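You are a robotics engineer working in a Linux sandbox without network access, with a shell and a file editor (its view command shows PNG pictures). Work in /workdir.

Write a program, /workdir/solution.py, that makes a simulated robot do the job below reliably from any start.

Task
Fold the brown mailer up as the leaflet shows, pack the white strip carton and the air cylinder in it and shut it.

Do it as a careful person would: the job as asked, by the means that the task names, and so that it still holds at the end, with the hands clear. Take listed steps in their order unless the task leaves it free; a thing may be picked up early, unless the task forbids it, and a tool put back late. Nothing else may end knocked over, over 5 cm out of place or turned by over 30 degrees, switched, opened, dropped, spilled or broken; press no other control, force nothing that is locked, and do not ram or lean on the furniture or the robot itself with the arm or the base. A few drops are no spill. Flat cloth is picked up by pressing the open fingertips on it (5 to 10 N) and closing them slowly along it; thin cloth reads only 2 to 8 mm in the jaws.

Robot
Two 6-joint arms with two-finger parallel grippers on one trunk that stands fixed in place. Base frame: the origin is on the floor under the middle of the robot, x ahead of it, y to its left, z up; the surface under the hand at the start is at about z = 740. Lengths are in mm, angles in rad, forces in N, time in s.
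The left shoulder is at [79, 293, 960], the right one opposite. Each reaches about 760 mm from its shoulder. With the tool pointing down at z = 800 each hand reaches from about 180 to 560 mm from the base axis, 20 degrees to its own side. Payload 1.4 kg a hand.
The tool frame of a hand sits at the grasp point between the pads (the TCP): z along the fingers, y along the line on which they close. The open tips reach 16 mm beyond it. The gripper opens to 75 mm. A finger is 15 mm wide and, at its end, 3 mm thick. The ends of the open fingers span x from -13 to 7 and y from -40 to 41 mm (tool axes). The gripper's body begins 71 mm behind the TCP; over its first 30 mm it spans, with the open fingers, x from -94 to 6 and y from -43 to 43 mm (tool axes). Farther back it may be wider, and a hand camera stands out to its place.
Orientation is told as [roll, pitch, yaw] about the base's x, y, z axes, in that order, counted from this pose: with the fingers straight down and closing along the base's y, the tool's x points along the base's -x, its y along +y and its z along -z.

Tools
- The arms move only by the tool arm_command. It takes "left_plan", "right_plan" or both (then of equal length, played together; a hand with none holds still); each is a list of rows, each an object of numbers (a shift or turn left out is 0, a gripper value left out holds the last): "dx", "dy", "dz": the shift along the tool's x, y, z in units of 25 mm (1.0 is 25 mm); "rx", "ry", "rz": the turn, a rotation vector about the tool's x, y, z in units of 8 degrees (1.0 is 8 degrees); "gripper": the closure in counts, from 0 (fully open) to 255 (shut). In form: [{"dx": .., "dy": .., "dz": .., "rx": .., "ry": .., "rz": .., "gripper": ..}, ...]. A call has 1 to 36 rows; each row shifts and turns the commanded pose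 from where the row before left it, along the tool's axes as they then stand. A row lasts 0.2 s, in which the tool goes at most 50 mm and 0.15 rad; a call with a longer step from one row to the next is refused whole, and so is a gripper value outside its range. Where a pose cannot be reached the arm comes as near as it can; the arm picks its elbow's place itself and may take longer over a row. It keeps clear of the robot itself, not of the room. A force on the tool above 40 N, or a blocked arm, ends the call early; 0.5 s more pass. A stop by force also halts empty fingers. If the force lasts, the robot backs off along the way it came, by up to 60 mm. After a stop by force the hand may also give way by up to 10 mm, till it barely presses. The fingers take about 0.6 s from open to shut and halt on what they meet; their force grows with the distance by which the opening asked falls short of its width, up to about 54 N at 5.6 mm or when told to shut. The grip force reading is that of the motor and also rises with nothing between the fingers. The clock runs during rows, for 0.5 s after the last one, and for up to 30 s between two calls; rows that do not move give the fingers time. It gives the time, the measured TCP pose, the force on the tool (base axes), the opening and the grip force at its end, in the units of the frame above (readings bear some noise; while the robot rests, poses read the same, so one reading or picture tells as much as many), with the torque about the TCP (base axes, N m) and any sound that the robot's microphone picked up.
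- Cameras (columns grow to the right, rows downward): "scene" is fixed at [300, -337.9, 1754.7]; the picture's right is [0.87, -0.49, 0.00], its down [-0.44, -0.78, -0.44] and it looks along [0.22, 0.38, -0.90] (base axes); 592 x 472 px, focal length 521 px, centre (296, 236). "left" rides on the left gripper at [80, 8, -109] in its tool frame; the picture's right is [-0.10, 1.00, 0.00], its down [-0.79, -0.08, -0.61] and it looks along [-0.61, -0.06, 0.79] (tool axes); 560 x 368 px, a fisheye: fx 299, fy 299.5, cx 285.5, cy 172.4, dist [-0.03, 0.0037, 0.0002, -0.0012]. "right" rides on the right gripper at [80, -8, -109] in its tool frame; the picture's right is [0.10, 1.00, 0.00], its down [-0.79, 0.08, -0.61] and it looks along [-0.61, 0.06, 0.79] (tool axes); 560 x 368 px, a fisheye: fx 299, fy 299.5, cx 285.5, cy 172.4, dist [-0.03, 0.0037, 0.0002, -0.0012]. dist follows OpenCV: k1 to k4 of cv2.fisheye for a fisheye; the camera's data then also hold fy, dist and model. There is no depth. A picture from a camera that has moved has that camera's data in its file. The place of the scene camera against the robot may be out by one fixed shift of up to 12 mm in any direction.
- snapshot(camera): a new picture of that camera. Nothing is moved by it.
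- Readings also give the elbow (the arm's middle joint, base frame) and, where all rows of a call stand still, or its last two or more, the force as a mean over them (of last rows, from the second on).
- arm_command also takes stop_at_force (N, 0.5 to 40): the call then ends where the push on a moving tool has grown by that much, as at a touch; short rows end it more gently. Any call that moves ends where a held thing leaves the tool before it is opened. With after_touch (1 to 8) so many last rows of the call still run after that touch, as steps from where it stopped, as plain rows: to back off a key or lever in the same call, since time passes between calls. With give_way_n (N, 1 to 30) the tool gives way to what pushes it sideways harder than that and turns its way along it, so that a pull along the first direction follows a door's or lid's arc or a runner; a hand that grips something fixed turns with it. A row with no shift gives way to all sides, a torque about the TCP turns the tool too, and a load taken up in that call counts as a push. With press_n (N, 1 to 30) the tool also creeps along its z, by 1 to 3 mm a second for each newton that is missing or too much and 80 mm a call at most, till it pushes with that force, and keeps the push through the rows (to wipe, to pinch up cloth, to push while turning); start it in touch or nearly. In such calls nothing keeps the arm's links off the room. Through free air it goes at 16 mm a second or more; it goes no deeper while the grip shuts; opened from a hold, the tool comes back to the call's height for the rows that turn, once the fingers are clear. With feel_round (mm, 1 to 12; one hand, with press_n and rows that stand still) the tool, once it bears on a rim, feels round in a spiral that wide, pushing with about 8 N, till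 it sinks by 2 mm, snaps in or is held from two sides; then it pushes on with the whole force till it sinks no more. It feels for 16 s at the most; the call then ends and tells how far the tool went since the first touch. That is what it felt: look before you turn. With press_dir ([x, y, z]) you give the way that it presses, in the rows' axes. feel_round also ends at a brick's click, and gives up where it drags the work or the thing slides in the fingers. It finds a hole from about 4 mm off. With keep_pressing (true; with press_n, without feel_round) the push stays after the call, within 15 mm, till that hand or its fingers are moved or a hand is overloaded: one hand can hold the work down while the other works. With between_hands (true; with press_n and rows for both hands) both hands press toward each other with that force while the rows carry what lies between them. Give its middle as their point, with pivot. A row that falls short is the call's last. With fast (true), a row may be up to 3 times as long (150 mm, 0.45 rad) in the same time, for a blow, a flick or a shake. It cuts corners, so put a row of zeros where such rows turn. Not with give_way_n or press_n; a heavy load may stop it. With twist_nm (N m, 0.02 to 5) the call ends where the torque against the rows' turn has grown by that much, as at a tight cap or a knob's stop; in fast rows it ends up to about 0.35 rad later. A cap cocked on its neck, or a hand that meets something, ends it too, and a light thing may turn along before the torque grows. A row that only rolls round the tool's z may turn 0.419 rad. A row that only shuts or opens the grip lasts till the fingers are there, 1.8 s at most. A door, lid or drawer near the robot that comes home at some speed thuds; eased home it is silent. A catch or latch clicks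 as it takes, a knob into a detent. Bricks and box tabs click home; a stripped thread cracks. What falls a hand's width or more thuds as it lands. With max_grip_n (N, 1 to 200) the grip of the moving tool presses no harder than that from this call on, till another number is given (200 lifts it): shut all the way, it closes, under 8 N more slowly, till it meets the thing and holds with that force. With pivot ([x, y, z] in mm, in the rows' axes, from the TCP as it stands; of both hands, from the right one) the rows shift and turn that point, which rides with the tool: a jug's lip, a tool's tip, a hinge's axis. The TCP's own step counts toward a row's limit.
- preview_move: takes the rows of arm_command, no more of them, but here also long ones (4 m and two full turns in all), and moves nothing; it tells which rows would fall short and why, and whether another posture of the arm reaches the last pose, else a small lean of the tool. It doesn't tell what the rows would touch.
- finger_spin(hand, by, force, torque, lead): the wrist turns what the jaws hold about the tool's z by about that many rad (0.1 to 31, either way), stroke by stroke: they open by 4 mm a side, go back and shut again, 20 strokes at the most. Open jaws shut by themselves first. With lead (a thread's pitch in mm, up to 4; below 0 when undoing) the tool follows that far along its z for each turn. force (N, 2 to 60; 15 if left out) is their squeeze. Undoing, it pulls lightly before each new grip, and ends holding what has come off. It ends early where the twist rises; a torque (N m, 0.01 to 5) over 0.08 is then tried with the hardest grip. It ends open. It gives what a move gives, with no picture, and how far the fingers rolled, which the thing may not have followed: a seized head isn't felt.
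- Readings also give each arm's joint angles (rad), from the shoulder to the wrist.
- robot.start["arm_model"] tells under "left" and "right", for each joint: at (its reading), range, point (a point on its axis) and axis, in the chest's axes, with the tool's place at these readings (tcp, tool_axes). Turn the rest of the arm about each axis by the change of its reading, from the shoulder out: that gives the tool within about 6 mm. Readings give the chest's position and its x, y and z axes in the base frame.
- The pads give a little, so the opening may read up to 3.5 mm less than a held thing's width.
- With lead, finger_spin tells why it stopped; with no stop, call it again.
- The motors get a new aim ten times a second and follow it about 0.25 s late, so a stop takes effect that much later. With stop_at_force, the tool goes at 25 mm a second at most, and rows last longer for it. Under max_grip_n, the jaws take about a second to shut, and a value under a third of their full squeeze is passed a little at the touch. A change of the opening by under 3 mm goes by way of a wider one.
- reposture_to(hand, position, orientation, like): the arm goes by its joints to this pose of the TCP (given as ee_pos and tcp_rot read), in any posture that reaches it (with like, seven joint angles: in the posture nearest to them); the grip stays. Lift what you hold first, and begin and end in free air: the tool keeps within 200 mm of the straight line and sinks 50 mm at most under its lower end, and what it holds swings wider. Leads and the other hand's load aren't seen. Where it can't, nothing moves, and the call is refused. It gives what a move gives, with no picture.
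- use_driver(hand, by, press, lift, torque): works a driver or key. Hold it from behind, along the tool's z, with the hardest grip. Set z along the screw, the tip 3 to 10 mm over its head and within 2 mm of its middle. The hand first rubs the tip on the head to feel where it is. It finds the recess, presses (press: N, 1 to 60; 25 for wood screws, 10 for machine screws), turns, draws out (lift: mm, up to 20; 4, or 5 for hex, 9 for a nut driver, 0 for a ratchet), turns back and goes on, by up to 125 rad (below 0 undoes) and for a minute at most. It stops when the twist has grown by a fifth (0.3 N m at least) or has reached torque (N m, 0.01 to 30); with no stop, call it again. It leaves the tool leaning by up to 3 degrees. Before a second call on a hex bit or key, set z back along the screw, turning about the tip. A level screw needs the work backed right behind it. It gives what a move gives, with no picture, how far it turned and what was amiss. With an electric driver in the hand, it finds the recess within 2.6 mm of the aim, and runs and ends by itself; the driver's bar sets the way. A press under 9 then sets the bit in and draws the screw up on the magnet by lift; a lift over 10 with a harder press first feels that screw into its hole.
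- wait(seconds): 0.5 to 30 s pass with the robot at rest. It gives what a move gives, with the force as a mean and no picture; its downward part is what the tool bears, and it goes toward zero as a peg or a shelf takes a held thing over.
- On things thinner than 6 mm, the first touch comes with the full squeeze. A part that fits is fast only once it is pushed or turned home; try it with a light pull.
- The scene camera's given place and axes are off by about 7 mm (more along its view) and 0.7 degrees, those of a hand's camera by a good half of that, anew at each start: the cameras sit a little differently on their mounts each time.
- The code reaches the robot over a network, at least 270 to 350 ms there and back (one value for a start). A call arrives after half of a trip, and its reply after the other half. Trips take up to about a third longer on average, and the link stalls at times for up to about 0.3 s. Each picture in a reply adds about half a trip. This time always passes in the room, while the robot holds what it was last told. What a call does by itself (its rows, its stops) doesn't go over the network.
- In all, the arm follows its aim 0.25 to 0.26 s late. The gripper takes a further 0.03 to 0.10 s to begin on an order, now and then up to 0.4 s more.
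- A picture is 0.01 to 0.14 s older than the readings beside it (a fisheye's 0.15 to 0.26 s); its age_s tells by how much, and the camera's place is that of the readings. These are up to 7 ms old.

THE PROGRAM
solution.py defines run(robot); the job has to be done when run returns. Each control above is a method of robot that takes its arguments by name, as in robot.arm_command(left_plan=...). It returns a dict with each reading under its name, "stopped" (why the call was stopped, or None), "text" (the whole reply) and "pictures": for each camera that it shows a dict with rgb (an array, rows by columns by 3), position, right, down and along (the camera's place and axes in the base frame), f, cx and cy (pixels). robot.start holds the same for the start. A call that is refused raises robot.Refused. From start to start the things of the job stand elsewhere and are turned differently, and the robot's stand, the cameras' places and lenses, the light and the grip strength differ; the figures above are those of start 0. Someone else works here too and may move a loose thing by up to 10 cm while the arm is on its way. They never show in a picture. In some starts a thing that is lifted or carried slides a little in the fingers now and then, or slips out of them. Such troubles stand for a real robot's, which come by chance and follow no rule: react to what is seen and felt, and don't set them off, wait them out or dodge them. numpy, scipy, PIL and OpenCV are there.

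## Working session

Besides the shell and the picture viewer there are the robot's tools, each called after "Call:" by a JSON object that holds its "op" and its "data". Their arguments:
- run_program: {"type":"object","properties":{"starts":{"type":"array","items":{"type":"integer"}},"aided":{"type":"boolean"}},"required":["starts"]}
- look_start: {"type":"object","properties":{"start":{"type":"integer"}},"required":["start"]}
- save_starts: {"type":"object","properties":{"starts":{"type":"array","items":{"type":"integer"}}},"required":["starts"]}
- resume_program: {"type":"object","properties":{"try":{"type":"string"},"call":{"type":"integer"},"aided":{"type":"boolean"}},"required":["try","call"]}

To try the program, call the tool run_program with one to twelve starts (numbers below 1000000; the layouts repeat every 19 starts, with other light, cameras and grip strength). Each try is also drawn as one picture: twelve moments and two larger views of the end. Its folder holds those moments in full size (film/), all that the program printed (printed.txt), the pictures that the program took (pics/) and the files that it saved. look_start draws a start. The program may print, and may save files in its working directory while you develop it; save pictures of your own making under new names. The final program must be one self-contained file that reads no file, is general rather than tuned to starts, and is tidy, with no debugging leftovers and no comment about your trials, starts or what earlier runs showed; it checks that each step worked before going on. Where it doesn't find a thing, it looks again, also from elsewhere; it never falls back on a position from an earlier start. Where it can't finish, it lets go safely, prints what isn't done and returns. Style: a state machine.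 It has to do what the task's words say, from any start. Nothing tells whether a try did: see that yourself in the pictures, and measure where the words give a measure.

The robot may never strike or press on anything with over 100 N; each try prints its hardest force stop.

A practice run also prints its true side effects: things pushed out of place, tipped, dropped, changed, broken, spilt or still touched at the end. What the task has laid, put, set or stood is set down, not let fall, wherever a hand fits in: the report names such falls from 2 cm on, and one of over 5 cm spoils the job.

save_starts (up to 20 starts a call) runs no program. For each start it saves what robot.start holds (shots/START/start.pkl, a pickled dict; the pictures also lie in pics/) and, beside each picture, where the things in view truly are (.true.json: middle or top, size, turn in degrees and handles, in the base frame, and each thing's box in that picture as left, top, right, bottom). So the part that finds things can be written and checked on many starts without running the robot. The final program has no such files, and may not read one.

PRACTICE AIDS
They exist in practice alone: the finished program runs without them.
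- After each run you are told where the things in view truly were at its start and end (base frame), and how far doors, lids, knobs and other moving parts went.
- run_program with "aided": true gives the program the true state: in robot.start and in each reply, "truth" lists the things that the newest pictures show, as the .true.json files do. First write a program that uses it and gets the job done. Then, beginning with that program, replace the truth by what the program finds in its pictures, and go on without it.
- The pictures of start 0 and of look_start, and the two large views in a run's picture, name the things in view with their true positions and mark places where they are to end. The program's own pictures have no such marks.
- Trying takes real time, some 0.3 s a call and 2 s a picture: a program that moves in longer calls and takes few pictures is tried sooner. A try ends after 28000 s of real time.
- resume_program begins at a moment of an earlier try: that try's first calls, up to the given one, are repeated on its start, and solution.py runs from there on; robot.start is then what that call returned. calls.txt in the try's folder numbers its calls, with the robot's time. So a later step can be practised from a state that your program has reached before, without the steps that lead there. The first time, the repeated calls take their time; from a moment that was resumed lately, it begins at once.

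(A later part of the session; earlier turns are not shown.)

```bash
cd /workdir && sed -n 1,520p src/e_job.py
```

```text
# ---------------------------------------------------------------- the job

SIDEWAYS = (340, -55, 90)      # where the mailer lies while its front and back walls are raised
STRAIGHT = (374, 10, 0)        # and where it stands from then on
COLUMN = 102                   # how far the blank keeps from the robot's axis
WORK_AREA = [(100, -130), (300, -315), (465, -315), (570, -265), (590, 0), (570, 285), (470, 345), (325, 345), (100, 130)]
PARKS = {'carton': (555, -300), 'cylinder': (535, 340)}
STOPOVERS = {'carton': (400, -240), 'cylinder': (400, 280)}
SCANS = [Way((x, y, TABLE + 265), ry(-12) @ aim(heading), width=OPEN)
         for x, y, heading in ((420, 330, 0), (320, 330, 0), (320, 270, 70), (370, 60, 70), (370, 120, 0))]
ASIDE = {'left': Way((300, 410, 1045), aim(0, 22), width=OPEN), 'right': Way((230, -540, 1045), aim(-40, 22), width=OPEN)}
SWINGS = {'left': (0, 30, 60, -30), 'right': (0, -30, 30, 60)}      # how far an arm may swing from there
CLOSE_UP = Way((330, 220, TABLE + 265), ry(-6) @ aim(-62, 19), width=OPEN)
BESIDE = Way((-45, 200, 130), lean(20, 0, 15))
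SIDE_VIEW = Way((-20, 200, 110), lean(50, -90), width=OPEN)
BY_FLAP = Way((15, 200, 225), lean(40, 80, 15), width=50)
OVER_LID = [Way((-25, 170, 110), lean(25), width=0), Way((-40, 170, 215), lean(10, 0, 20)), Way((-20, 120, 258), lean(10, 0, 35)), Way((10, 0, 258), lean(20, 0, 35))]
# Where each item is set down in the mailer, and how far forward it may end. It is set down aslant, for the wrist to clear the lid.
PACKING = {'carton': (pose((8, 5, CARD + 4), ry(-10) @ rz(90)), 1), 'cylinder': (pose((-18, 0, CARD + 1.5), ry(-5) @ rz(90)), -48)}
WEDGE = 28                     # how far from the flap's crease a jaw bears on the lid
WEDGE_FLAP = 113               # the flap's angle from which on it stays between the jaws
WEDGE_TILT = 115               # the lid's angle at which that hand is upright
SKID = 6                       # how far the mailer slides back while its flap is bent
MATCH = .72                    # how well an item's print has to be matched
MATCH_INSIDE = .55             # the same in the shade of the mailer's walls
FIT = .7                       # how much of the mailer's outline has to be borne out
CLEARLY = 70                   # how many more pixels a less likely outcome has to explain
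PINCH = 0.3                    # the opening to ask for on card
VISITS = 10                    # how often a state is entered at most
STATES = ['survey', 'clear_table', 'turn_blank', 'crease_back', 'crease_front', 'back_wall', 'front_wall', 'turn_back',
          'ears right', 'ears left', 'square', 'crease_side left', 'roll_side left', 'crease_side right', 'roll_side right',
          'pack carton', 'pack cylinder', 'wing left', 'wing right', 'tuck', 'shut']
Fit = collections.namedtuple('Fit', 'overlap share box angles')
Hold = collections.namedtuple('Hold', 'cost lookout grip end goal')
FRONT, BACK, SIDE = (59, 121.5), (59, 122, 237, 293), (103.4, 166.4, 173.2, 234.7)


def on_wall(x, hinge, angle, r, R, push=0, off=3, **rest):
    """The fingertip on the outside of a wall that stands at that angle on the crease y = hinge."""
    along = np.array([0, cosd(angle), sind(angle)])
    out = np.array([0, sind(angle), -cosd(angle)])
    return Way((x, hinge, CARD / 2) + r * along + off * out, R, push=-push * out, **rest)


def on_panel(name, point, angles, R, push=0, off=3, **rest):
    """The fingertip on the outside of a panel, at a point that is told as the blank lies flat."""
    T = panel_poses(angles)[name]
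    return Way(apply(T, (*point, -off)), R, push=push * T[:3, 2], **rest)


def by_edge(x, creases, angles, deep=18, tilt=0, pull=0, down=0, width=PINCH):
    """The jaws on the free edge of a strip of panels; its creases and, last, its edge lie flat at the given y."""
    P, turned = np.array([x, creases[0], CARD / 2]), 0
    for angle, length in zip(angles, np.diff(creases)):
        turned += angle
        along = np.array([0, cosd(turned), sind(turned)])
        P = P + length * along
    return Way(P - deep * along, lean(90 - turned, 0, tilt), push=pull * along + (0, 0, -down), width=width)


def cheapest(option):
    return option[0]


def over(grip, tilt=0):
    """A way above a grip, tilted against it, from which the hand's camera sees the whole item."""
    R = grip.R @ ry(tilt)
    return Way((45 * np.sign(R[0, 0]) - 85 * R[0, 2], -100 * R[1, 2], 100), R, width=OPEN)


def footprint(name, margin=0):
    return [(x, y, 0) for x, y in band(-ITEMS[name][0] / 2 - margin, ITEMS[name][0] / 2 + margin, ITEMS[name][1] / 2 + margin)]


def course(start, goal, share, count):
    """Poses of the flat blank along a share of its way to the goal, which bends round the robot's column."""
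    stops = [blend(start, goal, s) for s in np.linspace(0, share, count)]
    short = [max(0, COLUMN - np.hypot(*apply(T, OUTLINE_POINT)[:, :2].T).min()) for T in stops]
    return [pose((min(x, 12 * k), 0, 0)) @ T for k, (x, T) in enumerate(zip(short, stops))]


class Floor:
    """A map of the table, in cells of 4 mm."""

    POINTS = np.dstack([*np.meshgrid(np.arange(0, 800, 4.), np.arange(-600, 600, 4.)), np.full((300, 200), TABLE)])

    @staticmethod
    def cells(*polygons):
        mask = np.zeros((300, 200), np.uint8)
        for P in polygons:
            cv2.fillPoly(mask, [((np.array(P)[:, :2] + (0, 600)) / 4).round().astype(np.int32)], 1)
        return mask > 0


class Job:
    def __init__(self, robot):
        self.arms = Arms(robot)
        self.eyes = Eyes(self.arms)
        self.box, self.angles, self.items, self.outcomes = np.eye(4), {}, {}, [{}]
        self.visits, self.bare = collections.Counter(), Floor.cells()

    def work(self):
        """Runs the states. After trouble the hands let go, the mailer is looked at anew and the state is tried again."""
        state, upset = 'survey', False
        faults = (Trouble, self.arms.robot.Refused, ValueError, IndexError, StopIteration, cv2.error)
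        while state != 'done' and self.visits[state] < VISITS:
            self.visits[state] += 1
            try:
                if upset:
                    self.let_go()
                    if state != 'survey':
                        self.outcomes.reverse()
                        self.see(shift=20, turn=8)
                state, upset = self.step(state), False
            except faults as trouble:
                print(f'{state}: {trouble}')
                upset = True
        try:
            self.stand_aside() if state == 'done' else self.let_go()
        except faults as trouble:
            print(f'The hands may not be clear: {trouble}')
        print('The mailer is packed and shut.' if state == 'done' else 'Not done: ' + ', '.join(STATES[STATES.index(state):]))

    def step(self, state):
        name, *what = state.split()
        return getattr(self, name)(*what)

    @property
    def frame(self):
        """The mailer's frame, turned by quarters to lie about as the robot's does."""
        return self.box @ pose(R=rz(-90 * round(yaw_of(self.box) / 90)))

    def move(self, paths, **how):
        """Takes hands through ways that are given for the left hand in the working frame."""
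        self.arms.go({h: [w.sided(h).moved(self.frame) for w in ways] for h, ways in paths.items()}, **how)

    def press(self, hand, way, force=16, drag=0):
        self.arms.press(hand, way.but(push=(0, drag, -force)).sided(hand).moved(self.frame))

    def firmly(self, hand, ways, axes=(1, 1, 1), more=(0, 0, 0), **how):
        """Takes a hand through ways one by one, and makes up for how far it is held back along the axes.

        Gives what it adds to the ways by then, and how far the hand still is from the last one.
        """
        for way in ways:
            self.move({hand: [way.shifted(*more)]}, **how)
            short = self.arms.lag(hand) @ self.frame[:3, :3] * (1, SIGN[hand], 1) - more
            more = np.clip(more + .7 * short * axes, -20, 20)
        return more, short

    def here(self, hand):
        return self.arms.way[hand].moved(inv(self.frame)).sided(hand)

    def expect(self, *outcomes):
        """Notes the angles at which a step may leave the creases, the hoped-for ones first. They may also stay as they are."""
        self.outcomes = [*outcomes, {}]

    def fit(self, view, angles, loose, shift, turn):
        """Fits the mailer to a view. Its angles are known, but for the loose ones, which may be off by so many degrees."""
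        names = list(PANELS)[1:] + ['tilt']
        sigma = np.array([loose.get(n, 1.5 * (n in PANELS)) for n in names])
        mean = np.array([angles.get(n, 0) for n in names])
        flat = lambda u: self.box @ pose((shift * u[0], shift * u[1], 0), rz(turn * u[2]))
        state = lambda u: (flat(u) @ about((59, 0, 0), (0, 1, 0), mean[-1] + sigma[-1] * u[-1]), dict(zip(names, mean + sigma * u[3:])))
        u, covariance, share = settle([view], state, 3 + len(names))
        box, found = state(u)
        #% self.arms.robot.compare(flat(u), {n: found[n] for n in loose}, share, (view.card * view.cover(box, found)).sum())
        return Fit((view.card * view.cover(box, found)).sum(), share, flat(u), {**angles, **{n: found[n] for n in loose}})

    def judge(self, view, shift, turn, scale):
        """The best fit among the outcomes. Later ones, and angles in between, have to explain the view clearly better."""
        loose = {n: scale * max(6, abs(angle - self.angles.get(n, 0)) / 3) for outcome in self.outcomes for n, angle in outcome.items()}
        if scale > 1:
            loose = {**dict.fromkeys(self.angles, 4 * scale), **loose}
        better = lambda a, b: b if b.overlap > a.overlap + CLEARLY else a
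        fit = lambda angles, loose: self.fit(view, {**self.angles, **angles}, loose, scale * shift, scale * turn)
        best = functools.reduce(better, [fit(outcome, {}) for outcome in self.outcomes])
        return better(best, fit(best.angles, loose)) if loose else best

    def see(self, shift=10, turn=3):
        """Looks at the mailer. In doubt, looks again from elsewhere and allows for more."""
        plain = lambda view: view.shown(self.box, {**self.angles, **self.outcomes[0]}) > .45
        view = self.eyes.look('scene')
        fit = plain(view) and self.judge(view, shift, turn, 1)
        if not fit or fit.share < FIT:
            for view in filter(plain, self.other_views()):
                fits = (self.judge(view, shift, turn, scale) for scale in (1, 2, 4))
                fit = next((fit for fit in fits if fit.share > FIT), None) or self.judge(view, shift, turn, 1)
                if fit.share > FIT - .12:
                    break
            else:
                raise Trouble('the mailer does not look as it should')
        self.angles, self.outcomes = fit.angles, [{}]
        self.moved_to(fit.box)

    def moved_to(self, box):
        """Notes the mailer's new pose. What lies in it has gone along."""
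        self.items.update({name: box @ inv(self.box) @ place for name, place in self.items.items() if self.inside(name)})
        self.box = box

    def overviews(self):
        """Pictures of the scene camera with the arms swung to ever other places, first to where they hide least."""
        self.stand_aside()
        swing = lambda h, deg: about(self.arms.model[h].root[:3, 3], (0, 0, 1), deg)
        balls = {h: np.array(self.eyes.limbs(h)) for h in HANDS}
        shade = lambda h, deg: self.eyes.shade(np.c_[apply(swing(h, deg), balls[h][:, :3]), balls[h][:, 3]]) + abs(deg) / 1000
        for degs in zip(*[sorted(SWINGS[h], key=functools.partial(shade, h)) for h in HANDS]):
            arcs = {h: [ASIDE[h].moved(swing(h, s * deg)) for s in (0, .5, 1)] for h, deg in zip(HANDS, degs) if deg}
            if arcs:
                self.arms.go(arcs, rest=1)
            view = self.eyes.look('scene')
            if arcs:
                self.arms.go({h: arc[::-1] for h, arc in arcs.items()})
            yield view

    def other_views(self):
        """Pictures of the mailer with the arms away, then from each hand, then with the arms elsewhere."""
        overviews = self.overviews()
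        yield next(overviews)
        for h in HANDS:
            self.arms.travel(h, CLOSE_UP.sided(h), rest=1)
            view = self.eyes.look(h)
            self.arms.travel(h, ASIDE[h])
            yield view
        yield from overviews

    def let_go(self):
        """Opens jaws that may hold the card, backs the hands out along their fingers and stands aside."""
        for h in HANDS:
            way = self.arms.way[h].by_tip().but(width=OPEN * (self.arms.width(h) > 1))
            back = way.but(P=way.P - 45 * way.R[:, 2])
            if way.P[2] < TABLE + 240:
                self.arms.go({h: [way, back if self.arms.reaches(h, back) else way]}, step=12, max_grip_n=200)
        self.stand_aside()
        self.arms.anchor()

    def stand_aside(self):
        """Takes the hands up over the lid, and then out of the scene camera's view of the table."""
        for h in HANDS:
            way = self.arms.way[h].by_tip()
            if gap(way.T, ASIDE[h].T)[0] > 30:
                x, y, z = way.P
                straight = [way.but(P=(x, y, top)) for top in np.arange(TABLE + 260, z, -30)]
                tilted = [way.but(P=(max(x, 300), y, max(z, TABLE + 260)), R=ry(-tilt) @ way.R) for tilt in (0, 15, 30)]
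                first = next((up for up in straight if self.arms.reaches(h, up)), way)
                self.arms.go({h: [first, next((up for up in tilted if self.arms.reaches(h, up)), first)]})
                self.arms.travel(h, ASIDE[h])

    def viewpoint(self, hand, R, taken):
        """A way, far from those taken, from which the hand's camera sees much of the flat blank."""
        def worth(way):
            P = apply(inv(way.T @ self.arms.model[hand].lens) @ self.box, OUTLINE_POINT)
            pixels = np.abs(lens(self.arms.robot.start['pictures'][hand], P) - (280, 160))
            seen = (pixels < (250, 140)).all(1) & (np.linalg.norm(P, axis=1) < 450)
            return seen.sum() + .2 * min([np.linalg.norm(way.P - other.P) for other in taken] + [150])
        ways = [Way(P, R).sided(hand) for P in itertools.product(range(280, 461, 45), range(-100, 261, 45), (815, 880))]
        return next(way for way in sorted(ways, key=worth, reverse=True) if self.arms.reaches(hand, way, 20))

    def survey(self):
        """Finds the blank and, by views of it, the errors of the arms and the cameras."""
        for scene in self.overviews():
            box = scene.find_blank()
            if box is not None:
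                break
        else:
            raise Trouble('the blank was not found')
        self.box, shots = box, []
        for h in HANDS:
            ways = []
            for stance in ((0, -90, 30), (0, -55, 0), (50, -10, 0), (55, 0, 25), (15, 0, 25), (10, 55, 0), (0, 0, 0)):
                ways.append(self.viewpoint(h, lean(*stance), ways))
                self.arms.travel(h, ways[-1], rest=2)
                view = self.eyes.look(h)
                shots.append((h, self.arms.joints(h), view))
            self.arms.travel(h, ASIDE[h])
        box = self.eyes.calibrate(box, scene, shots)
        if box is None:
            raise Trouble('the views of the blank do not agree')
        self.box = box
        #% self.arms.robot.gauge(self)
        return 'clear_table'

    def find(self, name):
        """Looks for an item all over the table: with the scene camera and the arms out of its way, then with the hand's camera."""
        for view in self.overviews():
            self.eyes.note_room(view.bare() | ndimage.binary_dilation(view.cover(self.box, self.angles), iterations=4))
            value, place = view.find_item(name, (450, 200 * SIGN[ITEM_HAND[name]]), 400)
            #% self.arms.robot.compare_item(name, value, place)
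            if value > MATCH:
                break
        else:
            place = self.scan(name)
        self.items[name] = place
        self.eyes.note_room(ndimage.binary_dilation(view.fill([view.pixels(apply(place, footprint(name, 22)))]), iterations=4))

    def scan(self, name):
        """An item's pose, sought with its hand's camera from high over the table."""
        hand = ITEM_HAND[name]
        for way in (way.sided(hand) for way in SCANS):
            self.arms.travel(hand, way, rest=1)
            place = self.look_at(name, way.P + 130 * unit(-way.R[:, 0] * (1, 1, 0)), 220)
            if place is not None:
                return place
        raise Trouble(f'the {name} was not found')

    def fits(self, way):
        """Whether a hand stays clear of the mailer's side walls and its lid, once they stand."""
        x, y, z = apply(inv(self.box) @ way.T, np.vstack([HAND_EDGES, HAND_CORNERS])).T
        walls = (np.abs(x) < 65) & (np.abs(np.abs(y) - 100) < 12) & (z < 74)
        lid = (x > 55) & (np.abs(y) < 150) & (z < 240)
        return 'left outer' not in self.angles or not (walls | lid).any()

    def corners(self, name):
        """An item's corners in the mailer's frame."""
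        return apply(inv(self.box) @ self.items[name], footprint(name))

    def inside(self, name):
        return bool((np.abs(self.corners(name)[:, :2] - (5, 0)) < (70, 104)).all())

    def holds(self, name, goals):
        """The easiest grip on an item (in its own frame), with the hand's way at one of the goals, which are (cost, pose) each.

        A hand that is rolled to one side reaches farther that way. The item then settles square between the jaws.
        """
        hand, place, (length, width, _) = ITEM_HAND[name], self.items[name], ITEMS[name]
        shifts, side = (length / 2 - 22) * np.linspace(-1, 1, 5), math.degrees(math.asin(11 / width))
        free = lambda *ways: all(self.fits(way) and self.arms.reaches(hand, way, 23, .72) for way in ways)
        risk = lambda grip: sum(self.eyes.risk(way.moved(place)) for way in (grip, grip.shifted(z=45).toward(over(grip), .5)))
        takes = [(abs(shift) + abs(tilt) + 40 * abs(k) + risk(rolled), square, rolled)
                 for heading, shift, tilt, k in itertools.product((0, 180), shifts, (0, 15, -15, 30, -30, 42), (0, 1, -1))
                 for square in [Way((shift, 0, 7), aim(heading, tilt))] for rolled in [square.but(R=rx(k * side) @ square.R)]]
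        best = Hold(math.inf, None, None, None, None)
        for cost, square, rolled in sorted(takes, key=cheapest):
            if cost >= best.cost or not free(rolled.moved(place), rolled.moved(place).shifted(z=45)):
                continue
            lookouts = (over(rolled, tilt).moved(place) for tilt in (0, 15, -15, 30, -30))
            lookout = next(filter(free, lookouts), None)
            holds = [Hold(cost + more + self.eyes.risk(end), lookout, rolled, end, goal) for more, goal in goals if lookout and cost + more < best.cost
                     for turn in (0, 180) for end in [square.moved(goal @ pose(R=rz(turn)))]]
            best = next((hold for hold in sorted(holds, key=cheapest) if hold.cost < best.cost and free(hold.end, hold.end.shifted(z=85))), best)
        return best

    def look_at(self, name, near, reach, level=0):
        """An item's pose as its hand's camera sees it near a point, or None."""
        value, place = self.eyes.look(ITEM_HAND[name]).find_item(name, near, reach, level)
        #% self.arms.robot.compare_item(name, value, place)
        return place if value > (MATCH_INSIDE if level else MATCH) else None

    def pick(self, name, goals):
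        """Takes an item so that it can be set down at one of the goals. Gives the hand's ways at both places, and that goal."""
        hand, width = ITEM_HAND[name], ITEMS[name][1]
        for attempt in range(6):
            place = self.items[name]
            _, lookout, grip, end, goal = self.holds(name, goals)
            if grip is None:
                raise Trouble(f'the {name} lies out of reach')
            self.arms.travel(hand, lookout, rest=1)
            seen = self.look_at(name, place[:3, 3], 110)
            if seen is not None:
                self.items[name] = seen @ pose(R=rz(180 * (abs(yaw_of(inv(place) @ seen)) > 90)))
                if gap(place, self.items[name])[0] > 20 or gap(place, self.items[name])[1] > .17:
                    continue
            elif attempt % 3 < 2:
                self.find(name)
                continue
            start, wide = grip.moved(self.items[name]), width + 22 if abs(grip.R[1, 2]) > .1 else OPEN
            self.arms.go({hand: [start.but(width=wide).shifted(0, 0, 45), start]}, step=22, rest=1)
            self.arms.go({hand: [start.but(width=0)]}, rest=3, max_grip_n=30)
            if abs(self.arms.width(hand) - width) < 6:
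                return start, end, goal
            self.arms.go({hand: [start.but(width=wide)]}, rest=2, max_grip_n=200)
            self.arms.go({hand: [start.shifted(z=85)]})
            self.find(name)
        raise Trouble(f'the {name} could not be picked up')

    def set_down(self, name, way, room):
        """Lowers a held item the last bit, opens the jaws by `room` and lifts the hand."""
        hand = ITEM_HAND[name]
        self.arms.go({hand: [way.but(push=(0, 0, -2))]}, step=8, rest=1)
        self.arms.go({hand: [way.but(width=min(ITEMS[name][1] + room, OPEN))]}, rest=2, max_grip_n=200)
        self.arms.go({hand: [way.shifted(z=30), way.shifted(z=95)]}, step=20)

    def carrying_height(self, name, start, stop):
        """How high the held item goes between two ways: low, in case it slips, where it and the hand pass over bare table alone."""
        half = self.arms.halfway(ITEM_HAND[name], start, stop)
        ways = [a.toward(b, s) for a, b in ((start, half), (half, stop)) for s in np.linspace(0, 1, 8)]
        swept = Floor.cells(*[apply(way.T @ inv(start.T) @ self.items[name], footprint(name, 8)) for way in ways])
        mailer = Floor.cells(apply(self.box, [(x, y, 0) for x, y in band(-75, 75, 115)]))
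        bare = self.eyes.clear(Floor.POINTS[swept]).mean() > .99 and not (swept & mailer).any()
        return next((z for z in (35, 60) if bare and max(self.eyes.risk(way.shifted(z=z - 10)) for way in ways) < 10), 95)

    def beside_wing(self, name, end):
        """The way out to the side of a way in the mailer at which the hand and its item can turn without meeting the lid's wing."""
        side, (_, y, z) = SIGN[ITEM_HAND[name]], apply(inv(self.box), end.P)
        return end.but(P=apply(self.box, (-10, side * (230 + max(0, side * y)), z)))

    def transfer(self, name, goals, packing=False):
        """Picks an item up and sets it down at one of the goals. Into the mailer it goes over the side wall."""
        hand = ITEM_HAND[name]
        for _ in range(6):
            start, end, goal = self.pick(name, goals)
            stop = self.beside_wing(name, end) if packing else end
            low = self.carrying_height(name, start, stop)
            high = 85 if packing else low
            try:
                self.arms.go({hand: [start.shifted(z=low)]}, step=30, keep=True)
                self.arms.travel(hand, stop.shifted(z=low), keep=True)
                self.arms.go({hand: [stop.shifted(z=high), end.shifted(z=high), end.shifted(z=14)]}, step=25, keep=True)
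                if self.arms.width(hand) > ITEMS[name][1] - 6:
                    self.items[name] = goal
                    return self.set_down(name, end, 8 if packing else 30)
            except Slip:
                pass
            except Trouble:
                if abs(self.arms.width(hand) - ITEMS[name][1]) < 6:
                    self.arms.go({hand: [self.arms.way[hand].but(P=(*self.arms.way[hand].P[:2], start.P[2] + 85))]})
                    self.arms.travel(hand, start.shifted(z=85))
                    self.set_down(name, start, 30)
                raise
            self.find(name)
            self.arms.anchor()
        raise Trouble(f'the {name} keeps slipping out of the jaws')

    def clear_table(self):
        """Moves the items out of the room that the work needs, to bare parts of the table."""
        stops = course(self.box, on_table(*SIDEWAYS), 1, 25)
        panels = [np.c_[outline, np.zeros(len(outline))] for _, _, _, outline in PANELS.values()]
        needed = Floor.cells(WORK_AREA) | ndimage.binary_dilation(Floor.cells(*[apply(T, P) for T in stops for P in panels]), iterations=5)
        for name in ITEMS:
            self.find(name)
        for name in ITEMS:
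            if (needed & Floor.cells(apply(self.items[name], footprint(name)))).any():
                spots = self.find_room(name, needed)
                if self.holds(name, spots).grip is None:
                    self.transfer(name, self.parking(name, Floor.cells(), STOPOVERS[name]))
                self.transfer(name, spots)
        return 'turn_blank'

    def find_room(self, name, needed):
        """Parking places for an item. If few have been seen, looks for more with the arms elsewhere and with the hand's camera."""
        hand, spots = ITEM_HAND[name], self.parking(name, needed, PARKS[name])
        if len(spots) < 20:
            for view in self.overviews():
                self.eyes.note_room(view.bare())
            for way in SCANS[:2]:
                self.arms.travel(hand, way.sided(hand), rest=1)
                view = self.eyes.look(hand)
                self.bare |= sample(np.uint8(view.bare()), view.pixels(Floor.POINTS)) > 0
            spots = self.parking(name, needed, PARKS[name])
        if not spots:
            raise Trouble(f'there is no room for the {name}')
        return spots

    def parking(self, name, needed, near):
        """Places for an item, near a point and outside the needed cells, from which its hand can easily take it again, as (cost, pose)."""
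        hand, options = ITEM_HAND[name], []
        for x, y, yaw in itertools.product(range(-300, 136, 15), range(-135, 136, 15), (0, 25, -25, 50, -50, 90)):
            spot = on_table(*np.add(near, (x, y)), yaw)
            close, around = (Floor.cells(apply(spot, footprint(name, margin))) for margin in (6, 20))
            if not (needed & close).any() and (self.eyes.clear(Floor.POINTS[around]) | self.bare[around]).mean() > .99:
                options.append((math.hypot(x, y) / 2 + abs(yaw) / 4 + self.eyes.risk(Way((0, 0, 7), aim(0, 20)).moved(spot)), spot))
        handy = lambda spot: any(self.arms.reaches(hand, Way((0, 0, 7), aim(0, tilt)).moved(spot), 23, .8) for tilt in (0, 15, 30, 42))
        return list(itertools.islice((option for option in sorted(options, key=cheapest) if handy(option[1])), 150))

    def drag(self, goal):
        """Slides the flat blank toward the goal under two fingertips, set far apart on small panels."""
        spots = [(x, s * y, CARD) for x, y in ((-90, 127), (0, 135), (90, 127), (185, 115), (265, 0), (-90, 0)) for s in (1, -1)]
        for share in (1, .7, .5, .3):
            stops = course(self.box, goal, share, 7)
            tracks = [np.array([apply(T, spot) for T in stops]) for spot in spots]
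            handy = {h: [t for t in tracks if t[:, 0].min() > 268 and self.arms.span(h, t).max() < 530] for h in HANDS}
            pairs = [((a - b)[:, 1].min(), a, b) for a in handy['left'] for b in handy['right']]
            apart, *pair = max(pairs, key=lambda p: p[0], default=(0,))
            if apart > 190:
                break
        else:
            raise Trouble('the blank lies out of reach')
        ways = {h: [Way(P, self.arms.stance(h, P), push=2.5 * unit(v + 1e-6), width=0)
                    for P, v in zip(track, np.gradient(track, axis=0))] for h, track in zip(HANDS, pair)}
        down = {h: np.array([0, 0, -4.5]) for h in HANDS}
        both = lambda k, *legs: {h: [ways[h][k].shifted(z=z).but(push=s * down[h]) for z, s in legs] for h in HANDS}
        self.arms.go(both(0, (45, 0), (10, 0)))
        self.arms.go(both(0, (0, 0), (0, 1)), step=6)
        for h in HANDS:
            while self.arms.reading[h + '_force'][2] < 2.5 and down[h][2] > -8:
                down[h][2] -= 2
                self.arms.go(both(0, (0, 1)))
        self.arms.go({h: [way.but(push=way.push + down[h]) for way in ways[h]] for h in HANDS}, step=16, turn=.08)
        self.arms.go(both(-1, (0, .9), (0, 0), (10, 0), (45, 0)), step=15)
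        self.arms.go({h: [Way((330, 270, TABLE + 130), aim(), width=0).sided(h)] for h in HANDS})
        self.box = stops[-1]

    def lies_at(self, goal, tries):
        """Whether the mailer lies at the goal. After many tries, less is asked."""
        slack = 1 + max(0, tries - 5) / 4
        return gap(self.box, goal)[0] < 12 * slack and abs(yaw_of(inv(goal) @ self.box)) < 4.5 * slack

    def turn_blank(self):
        """Turns the flat blank sideways, so that one hand can work on the lid's side and the other on the front."""
        goal = on_table(*SIDEWAYS)
        if self.lies_at(goal, self.visits['turn_blank']):
            self.arms.anchor()
            return 'crease_back'
        stages = max(1, math.ceil(abs(yaw_of(goal) - yaw_of(self.box)) / 62))
        self.drag(blend(self.box, blend(self.box, goal, 1 / stages), 1.15))
        self.see(shift=20, turn=8)
        return 'turn_blank'

    def pinch(self, hand, grip, wide=50):
        """Shuts the jaws, which stand round a card, and tells whether they hold it."""
        self.move({hand: [grip.but(width=wide)]}, step=10)
        self.move({hand: [grip]}, rest=1)
        if self.arms.width(hand) > 1.2:
            return True
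        self.move({hand: [grip.but(width=wide)]})
        return False

    def scoop(self, hand, y, z, grip):
```

```bash
cd /workdir && sed -n 520,800p src/e_job.py
```

```text
    def scoop(self, hand, y, z, grip):
        """Slides one jaw, at the height z, under a raised edge at y and takes the edge. Tells whether that worked."""
        low = lambda dy, dz: Way((grip.P[0], y + dy, z + dz), lean(54), (0, 28, 16), width=56)
        self.move({hand: [low(18, 12), low(10, 0)]}, step=20)
        self.move({hand: [low(-15, 0)]}, step=7)
        #@ **self.arms.later
        if abs(self.frame[:3, 1] @ self.arms.lag(hand)) < 9 and self.pinch(hand, grip, 56):
            return True
        self.move({hand: [low(20, 16)]})
        return False

    def take_edge(self, hand, names, creases, lifted, grip):
        """Takes the free edge of a strip of panels between the jaws, which end at the grip.

        If the strip lies flat, a fingertip is pressed against the edge, rolled in under it and lifts it till the creases stand at
        the angles `lifted`. The edge then stays far enough off the table for a jaw to go under it.
        """
        x, y = grip.P[0], creases[-1]
        edge = lambda deep, **how: by_edge(x, creases, [self.angles.get(name, 0) for name in names], deep, **how)
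        height = edge(0).P[2]
        if height > 55:
            self.move({hand: [edge(-35, width=50).shifted(z=30), edge(-25, width=50)]})
            if self.pinch(hand, edge(20)):
                return
            raise Trouble('a raised edge was missed')
        self.move({hand: [Way((x, y + 15, 95), lean(14, 6), width=0)]})
        if height > 12 and self.scoop(hand, y, 4, grip):
            return
        pry = lambda dy, z, out, heading, tilt, *push: Way((x, y + dy, z), lean(out, heading, tilt), (6.5, -3, 16), (0, *push), 0)
        arc = [by_edge(x, creases, s * np.array(lifted), deep=14).P for s in (.7, 1)]
        for _ in range(3):
            self.move({hand: [pry(14, 40, 14, 6, 0, 0, 0), pry(11, 14, 14, 6, 0, 0, 0)]})
            self.move({hand: [pry(7, 0, 14, 6, 0, 0, -2), pry(0, 0, 14, 6, 0, -5, -2)]}, step=4)
            self.move({hand: [pry(0, 0, 14, 6, 0, -8, -1), pry(0, 5, 14, 6, -8, -8, 0), pry(0, 10, 14, 6, -25, -8, 0), pry(0, 11, 16, -15, -25, -8, 0),
                              pry(-1, 18, 38, -15, -25, -4, 0), pry(-3, 32, 54, -15, -22, -3, 0)]}, step=4)
            self.move({hand: [pry(-15, 42, 58, -10, -15, -1, 0), *[pry(P[1] - y, P[2], 56, -3, -5, 0, 0) for P in arc]]}, step=9, turn=.1)
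            self.move({hand: [pry(arc[0][1] - y, arc[0][2], 56, 0, 0, 0, 0), pry(15, 45, 46, 0, 0, 0, 0)]}, step=20)
            if self.scoop(hand, y, 4, grip):
                return
        raise Trouble('an edge of the blank could not be lifted')

    def pin_from_front(self):
        """Pins the base with the right hand, which comes from above in case the blank has tipped onto its lid."""
        hold = Way((-15, 20, CARD), lean(52), (0, 3, 16), width=0)
        if not self.arms.presses('right'):
            self.move({'right': [hold.but(P=(-15, 130, 135), R=lean(35)), hold.but(P=(-15, 35, 115), R=lean(28))]})
            self.move({'right': [hold.but(P=(-15, 22, 35), R=lean(35)), hold.shifted(z=14)]}, step=18, rest=1)
            self.press('right', hold)

    def crease_back(self):
        """Raises the back wall by the lid's far edge, to give it a first bend."""
        arc = lambda *angles, **how: by_edge(0, BACK, angles, **how)
        self.expect({'back': 26, 'lid': 7, 'tilt': 0}, {'back': 26, 'lid': 7, 'tilt': 25})
        self.pin_from_front()
        #@ later=dict(back=9, lid=10, flap=9)
        self.take_edge('left', ('back', 'lid', 'flap'), BACK, (29, 13, 4), arc(12, 4, 2))
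        #@ back=80, lid=2, flap=0
        self.move({'left': [*[arc(a, b, 0, pull=3) for a, b in ((18, 6), (28, 3), (40, 3), (53, 3), (66, 3)) if a > self.angles.get('back', 0)],
                            arc(82, 1, 0, pull=2)]}, step=12)
        #@ back=48, lid=0
        self.move({'left': [arc(66, 0, 0), arc(48, 0, 0)]}, step=20)
        self.check_pinch('left')
        self.angles.update(back=26, lid=7, tilt=0)
        return 'crease_front'

    def check_pinch(self, hand):
        if self.arms.width(hand) < 1.2:
            raise Trouble(f'the card is not in the {hand} hand')

    def crease_front(self):
        """Tips the blank by its lid, so that the right hand can take the front wall and give it a first bend."""
        x, tip = -15, 26
        arc = lambda *angles, **how: by_edge(0, BACK, angles, **how)
        if not 1.2 < self.arms.width('left') < 6:
            return 'crease_back'
        self.expect({'front': 14}, {'front': 14, 'tilt': 25}, {'tilt': 25})
        self.move({'right': [Way((-15, 30, 20), lean(55)), Way((x, 140, 75), lean(50))]})
        #@ M=self.box @ about((59, 0, 0), (0, 1, 0), 13), later={}
        self.move({'left': [arc(32, 0, 0), arc(17, 0, 0)]}, step=12)
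        if not self.scoop('right', 120, 14, by_edge(x, (-59, 121.5), [tip])):
            raise Trouble('the front wall was not caught')
        self.move({'left': [arc(17, 0, 0, width=50), arc(22, 0, 0, deep=-20, width=50).but(R=lean(60)), Way((10, 320, 160), lean(46))]}, step=20)
        bend = lambda angle, **how: by_edge(x, FRONT, [angle], **how)
        #@ front=34
        self.move({'right': [bend(32), bend(45, down=2.5)]}, step=8)
        self.check_pinch('right')
        #@ front=19
        self.move({'right': [bend(30), bend(30, width=30), bend(30, deep=-20, width=30), Way((x, 145, 80), lean(45))]}, step=12)
        self.pin_from_front()
        self.expect({'front': 14, 'back': 25}, {'front': 14, 'back': 25, 'tilt': 22})
        self.see(shift=15, turn=4)
        return 'back_wall'

    def back_wall(self):
        """Pushes the back wall far over and holds it there, so that it springs back to about upright."""
        x, start = -10, self.angles['back']
        if start > 72:
            return 'front_wall'
        self.expect({'back': 81, 'tilt': 0})
        push = lambda *steps: [on_wall(x, 59, a, 52, lean(out), f, width=0) for a, out, f in steps if a > start]
        ways = push((48, 72, 0), (60, 68, 1), (75, 60, 3), (88, 52, 5), (100, 45, 6), (115, 35, 7), (128, 25, 8), (140, 15, 12))
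        self.pin_from_front()
        self.move({'left': [Way((25, 300, 150), lean(46), width=0), Way((25, 295, 75), lean(46)), Way((20, 245, 42), lean(58)),
                            Way((10, 205, 28), lean(70)), Way((x, 121, 27), lean(70))]})
        #@ back=140
        self.move({'left': ways}, step=8)
        self.arms.wait(8)
        #@ back=84
        self.move({'left': push((125, 25, 4), (105, 40, 2), (84, 50, 0)) + [Way((x, 90, 55), lean(50))]}, step=12)
        self.see()
        return 'back_wall'

    def front_wall(self):
        """The same for the front wall, while the left hand pins the base from over the lid."""
        x, start = np.clip(314 - apply(self.frame, (0, -59, 0))[0], -32, 0), self.angles['front']
        if start > 72:
            return 'turn_back'
        self.expect({'front': 82})
        push = lambda *steps: [on_wall(x, 59, a, 51, lean(out, 0, tilt), f, width=0) for a, out, tilt, f in steps if a > start]
        under = lambda r, off: on_wall(x, 59, start, r, lean(54), off=off, width=0)
        hold = Way((x + 77, 10, CARD), lean(0, 0, 3), width=0)
        clear = [Way((-15, 30, 25), lean(50))] * self.arms.presses('right') + [Way((x, 145, 75), lean(50), width=0), Way((x, 142, 18), lean(56))]
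        self.move({'left': OVER_LID + [Way((20, 0, 110), lean(0, 0, 10)), hold.shifted(z=14)], 'right': clear}, rest=1)
        self.press('left', hold, 22, -2)
        #@ front=30
        self.move({'right': [Way((x, 132, 4), lean(54), width=0), under(51, 8.5)]}, step=8)
        #@ front=140
        self.move({'right': push((25, 58, 0, 3), (48, 62, 0, 3.5), (70, 60, 8, 4), (90, 58, 12, 4.5), (110, 56, 12, 5.5), (126, 53, 12, 7), (140, 50, 12, 10))}, step=8, turn=.08)
        self.arms.wait(8)
        #@ front=84
        self.move({'right': push((125, 52, 12, 4), (105, 52, 10, 2), (84, 50, 8, 0)) + [Way((x, 105, 62), lean(45))]}, step=12)
        self.move({'left': [hold, Way((35, 5, 130), lean(0, 0, 15)), *OVER_LID[:1:-1], Way((-60, 330, 200), lean(0, 0, 10))],
                   'right': [Way((-10, 140, 95), lean(25))]})
        self.see()
        self.arms.anchor()
        return 'front_wall'

    def slide(self, goal, heading=90):
        """Takes the mailer by its front wall and slides it to the goal."""
        slant = 90 - self.angles['front']
        grip = lambda box, width=PINCH: Way((-59 - 38 * sind(slant), 0, 38), ry(-slant) @ aim(heading), width=width).moved(box)
        self.arms.go({'right': [Way((-115, 0, 100), aim(min(heading, 0)), width=40).moved(self.box), grip(self.box, 40).shifted(z=55), grip(self.box, 40)]}, rest=1)
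        self.arms.go({'right': [grip(self.box)]}, rest=1)
        if self.arms.width('right') < 1.2:
            self.expect({'front': 14}, {'front': 50})
            raise Trouble('the front wall was missed')
        #@ M=goal
        self.arms.go({'right': [grip(blend(self.box, goal, s)) for s in (.25, .5, .75, 1)]}, step=15, turn=.08)
        self.moved_to(goal)
        self.arms.go({'right': [grip(goal, 40)]}, rest=1)
        self.arms.go({'right': [grip(goal, 40).shifted(z=55), Way((-115, 0, 100), aim(0)).moved(goal)]})

    def turn_back(self):
        """Slides the mailer round till the lid is on the far side."""
        goal = on_table(*STRAIGHT)
        if self.angles['front'] < 60:
            return 'front_wall'
        if self.lies_at(goal, self.visits['turn_back']):
            return 'ears right'
        self.angles['back'] = min(self.angles['back'], 77)
        if yaw_of(self.box) > 60:
            self.slide(blend(self.box, goal, .5), -90)
        else:
            self.slide(goal)
        self.see()
        return 'turn_back'

    def rise(self, *hands):
        """Takes hands out of the box and to their own sides."""
        paths = {}
        for h in hands:
            now = self.here(h).by_tip()
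            paths[h] = [now, now.but(P=(now.P[0] - 25, now.P[1] + 12, 95)) if now.P[2] < 90 else now, BESIDE]
        if any(gap(path[0].T, BESIDE.T)[0] > 20 for path in paths.values()):
            self.move(paths)

    def review(self):
        """Ends a step: takes both hands off the mailer and looks at it."""
        self.rise(*HANDS)
        self.see()

    def ready(self, room=32):
        """Begins a step: brings the mailer back to its place if it has wandered, and both hands beside it."""
        x, y = self.box[:2, 3] - STRAIGHT[:2]
        if not (-14 < x < room and abs(y) < 28 and abs(yaw_of(self.box)) < 7) and self.angles.get('lid', 0) < 20:
            self.stand_aside()
            self.slide(on_table(*STRAIGHT))
            self.review()
        self.rise(*HANDS)
        self.arms.anchor()

    def hold(self, hand, x=-14, z=CARD):
        """Pins the base to the table, through what lies on it up to the height z."""
        way = Way((x, 8 - z / 3, z), lean(23 - z / 5, 0, 22), (6.5, 3, 16), width=0)
        self.move({hand: [way.but(P=(-45, 150, 110)), way.but(P=(x - 26, 20, 95)), way.shifted(z=14)]})
        self.press(hand, way)

    def front_ear(self, hand):
        at = lambda a, out, heading, back, f, off=4: on_panel('left front ear', (-83, 142), {**self.angles, 'left front ear': a}, lean(out, heading, 0, back), f, off, width=0)
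        first = at(0, 10, 68, 20, 0, 18)
        self.move({hand: [first.shifted(z=70), first]})
        #@ **{hand + ' front ear': 70}
        self.move({hand: [at(0, 10, 68, 20, 0), at(35, 15, 58, 18, 1), at(70, 25, 35, 16, 1.5)]}, step=9)
        #@ **{hand + ' front ear': 140}
        self.move({hand: [at(95, 32, 15, 18, 1.5), at(120, 38, 0, 18, 1.5), at(140, 42, 0, 16, 2)]}, step=9)
        self.arms.wait(7)
        #@ **{hand + ' front ear': 83}
        self.move({hand: [at(110, 40, 0, 18, 1), at(83, 40, 0, 18, 0, 10), at(83, 45, 0, 10, 0, 60).shifted(z=10)]}, step=15)

    def back_ear(self, hand):
        at = lambda a, out, tilt, f, off=6: on_panel('left back ear', (86, 142), {**self.angles, 'left back ear': a}, lean(out, 0, tilt), f, off, width=0)
        first = at(0, 62, -8, 0, 20)
        self.move({hand: [first.shifted(-60, 50, 15), first.shifted(0, 45, 10), first]})
        #@ **{hand + ' back ear': 70}
        self.move({hand: [at(0, 62, -8, 0), at(35, 62, 0, 1), at(70, 62, 12, 2)]}, step=9)
        #@ **{hand + ' back ear': 140}
        self.move({hand: [at(95, 62, 24, 2.5), at(120, 60, 30, 3), at(148, 63, 32, 4.5)]}, step=9)
        self.arms.wait(7)
        #@ **{hand + ' back ear': 83}
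        self.move({hand: [at(110, 60, 30, 1), at(83, 55, 20, 0, 12), at(83, 45, 15, 0, 60).shifted(-20, 0, 15)]}, step=15)

    def square(self):
        """Pushes the front and back walls, which have given way, upright again."""
        hand = 'left'
        if min(self.angles['back'], self.angles['front']) > 75:
            return 'crease_side left'
        self.ready(14)
        self.expect({'back': 81, 'front': 82})
        self.hold('right')
        back = lambda a, y, f=0, off=8: on_panel('back', (160, y), {'back': a}, lean(62, 0, -10), f, off, width=0)
        #@ back=66
        self.move({hand: [back(66, 165, 0, 20).shifted(x=-50, z=-20), back(66, 165, 0, 16), back(66, 108, 0, 16)]}, step=20)
        #@ back=92
        self.move({hand: [back(93, 108, 1)]}, step=8, rest=2)
        #@ back=83
        self.move({hand: [back(78, 108), back(78, 170, 0, 12)]}, step=15)
        front = lambda a, y, f=0, off=4: on_panel('front', (-106, y), {'front': a}, lean(10, 62, 0, 20), f, off, width=0)
        #@ front=66
        self.move({hand: [Way((20, 180, 70), lean(40, 20, 0, 10)), front(66, 150, 0, 14).shifted(z=20), front(66, 70, 0, 14)]}, step=25)
        #@ front=92
        self.move({hand: [front(92, 70, 2)]}, step=8, rest=2)
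        #@ front=83
        self.move({hand: [front(78, 70), front(78, 90, 0, 8).shifted(z=50)]}, step=15)
        self.review()
        return 'square'

    def ears(self, hand):
        front, back = f'{hand} front ear', f'{hand} back ear'
        if min(self.angles.get(front, 0), self.angles.get(back, 0)) > 60:
            return 'ears left' if hand == 'right' else 'square'
        self.ready(14)
        self.expect({front: 87, back: 82, 'back': 65, 'front': 72})
        self.hold(OTHER[hand])
        if self.angles.get(front, 0) <= 60:
            self.front_ear(hand)
        if self.angles.get(back, 0) <= 60:
            self.back_ear(hand)
        self.review()
        return f'ears {hand}'

    def crease_side(self, hand):
        """Raises a side wall by its edge, then bends the inner wall against the outer one."""
        arc = lambda outer, bend, **how: by_edge(-6, SIDE, (outer, bend / 2, bend / 2), tilt=24, **how)
        names = [f'{hand} {part}' for part in ('outer', 'top', 'inner')]
        if self.angles.get(names[1], 0) + self.angles.get(names[2], 0) > 40:
            return f'roll_side {hand}'
        self.ready()
        self.expect(dict(zip(names, (20, 0, 61))), dict(zip(names, (20, 0, 5))))
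        self.hold(OTHER[hand])
        #@ later={hand + ' outer': 12, hand + ' top': 9, hand + ' inner': 9}
        self.take_edge(hand, names, SIDE, (32, 8, 7), arc(24, 10))
        #@ **{hand + ' outer': 82, hand + ' top': 0, hand + ' inner': 0}
        self.move({hand: [arc(45, 6, pull=2), arc(65, 4, pull=2), arc(82, 2, pull=1)]}, step=10)
        self.arms.wait(2)
        #@ **{hand + ' outer': 25, hand + ' top': 20, hand + ' inner': 20}
        self.move({hand: [arc(55, 10), arc(25, 40, down=1.5)]}, step=10)
        self.check_pinch(hand)
        self.rise(OTHER[hand])
        #@ **{hand + ' outer': 0, hand + ' top': 59, hand + ' inner': 59}
        self.move({hand: [arc(2, 65, down=2.5), arc(0, 90, down=3), arc(0, 118, down=3)]}, step=8)
        self.arms.wait(4)
```

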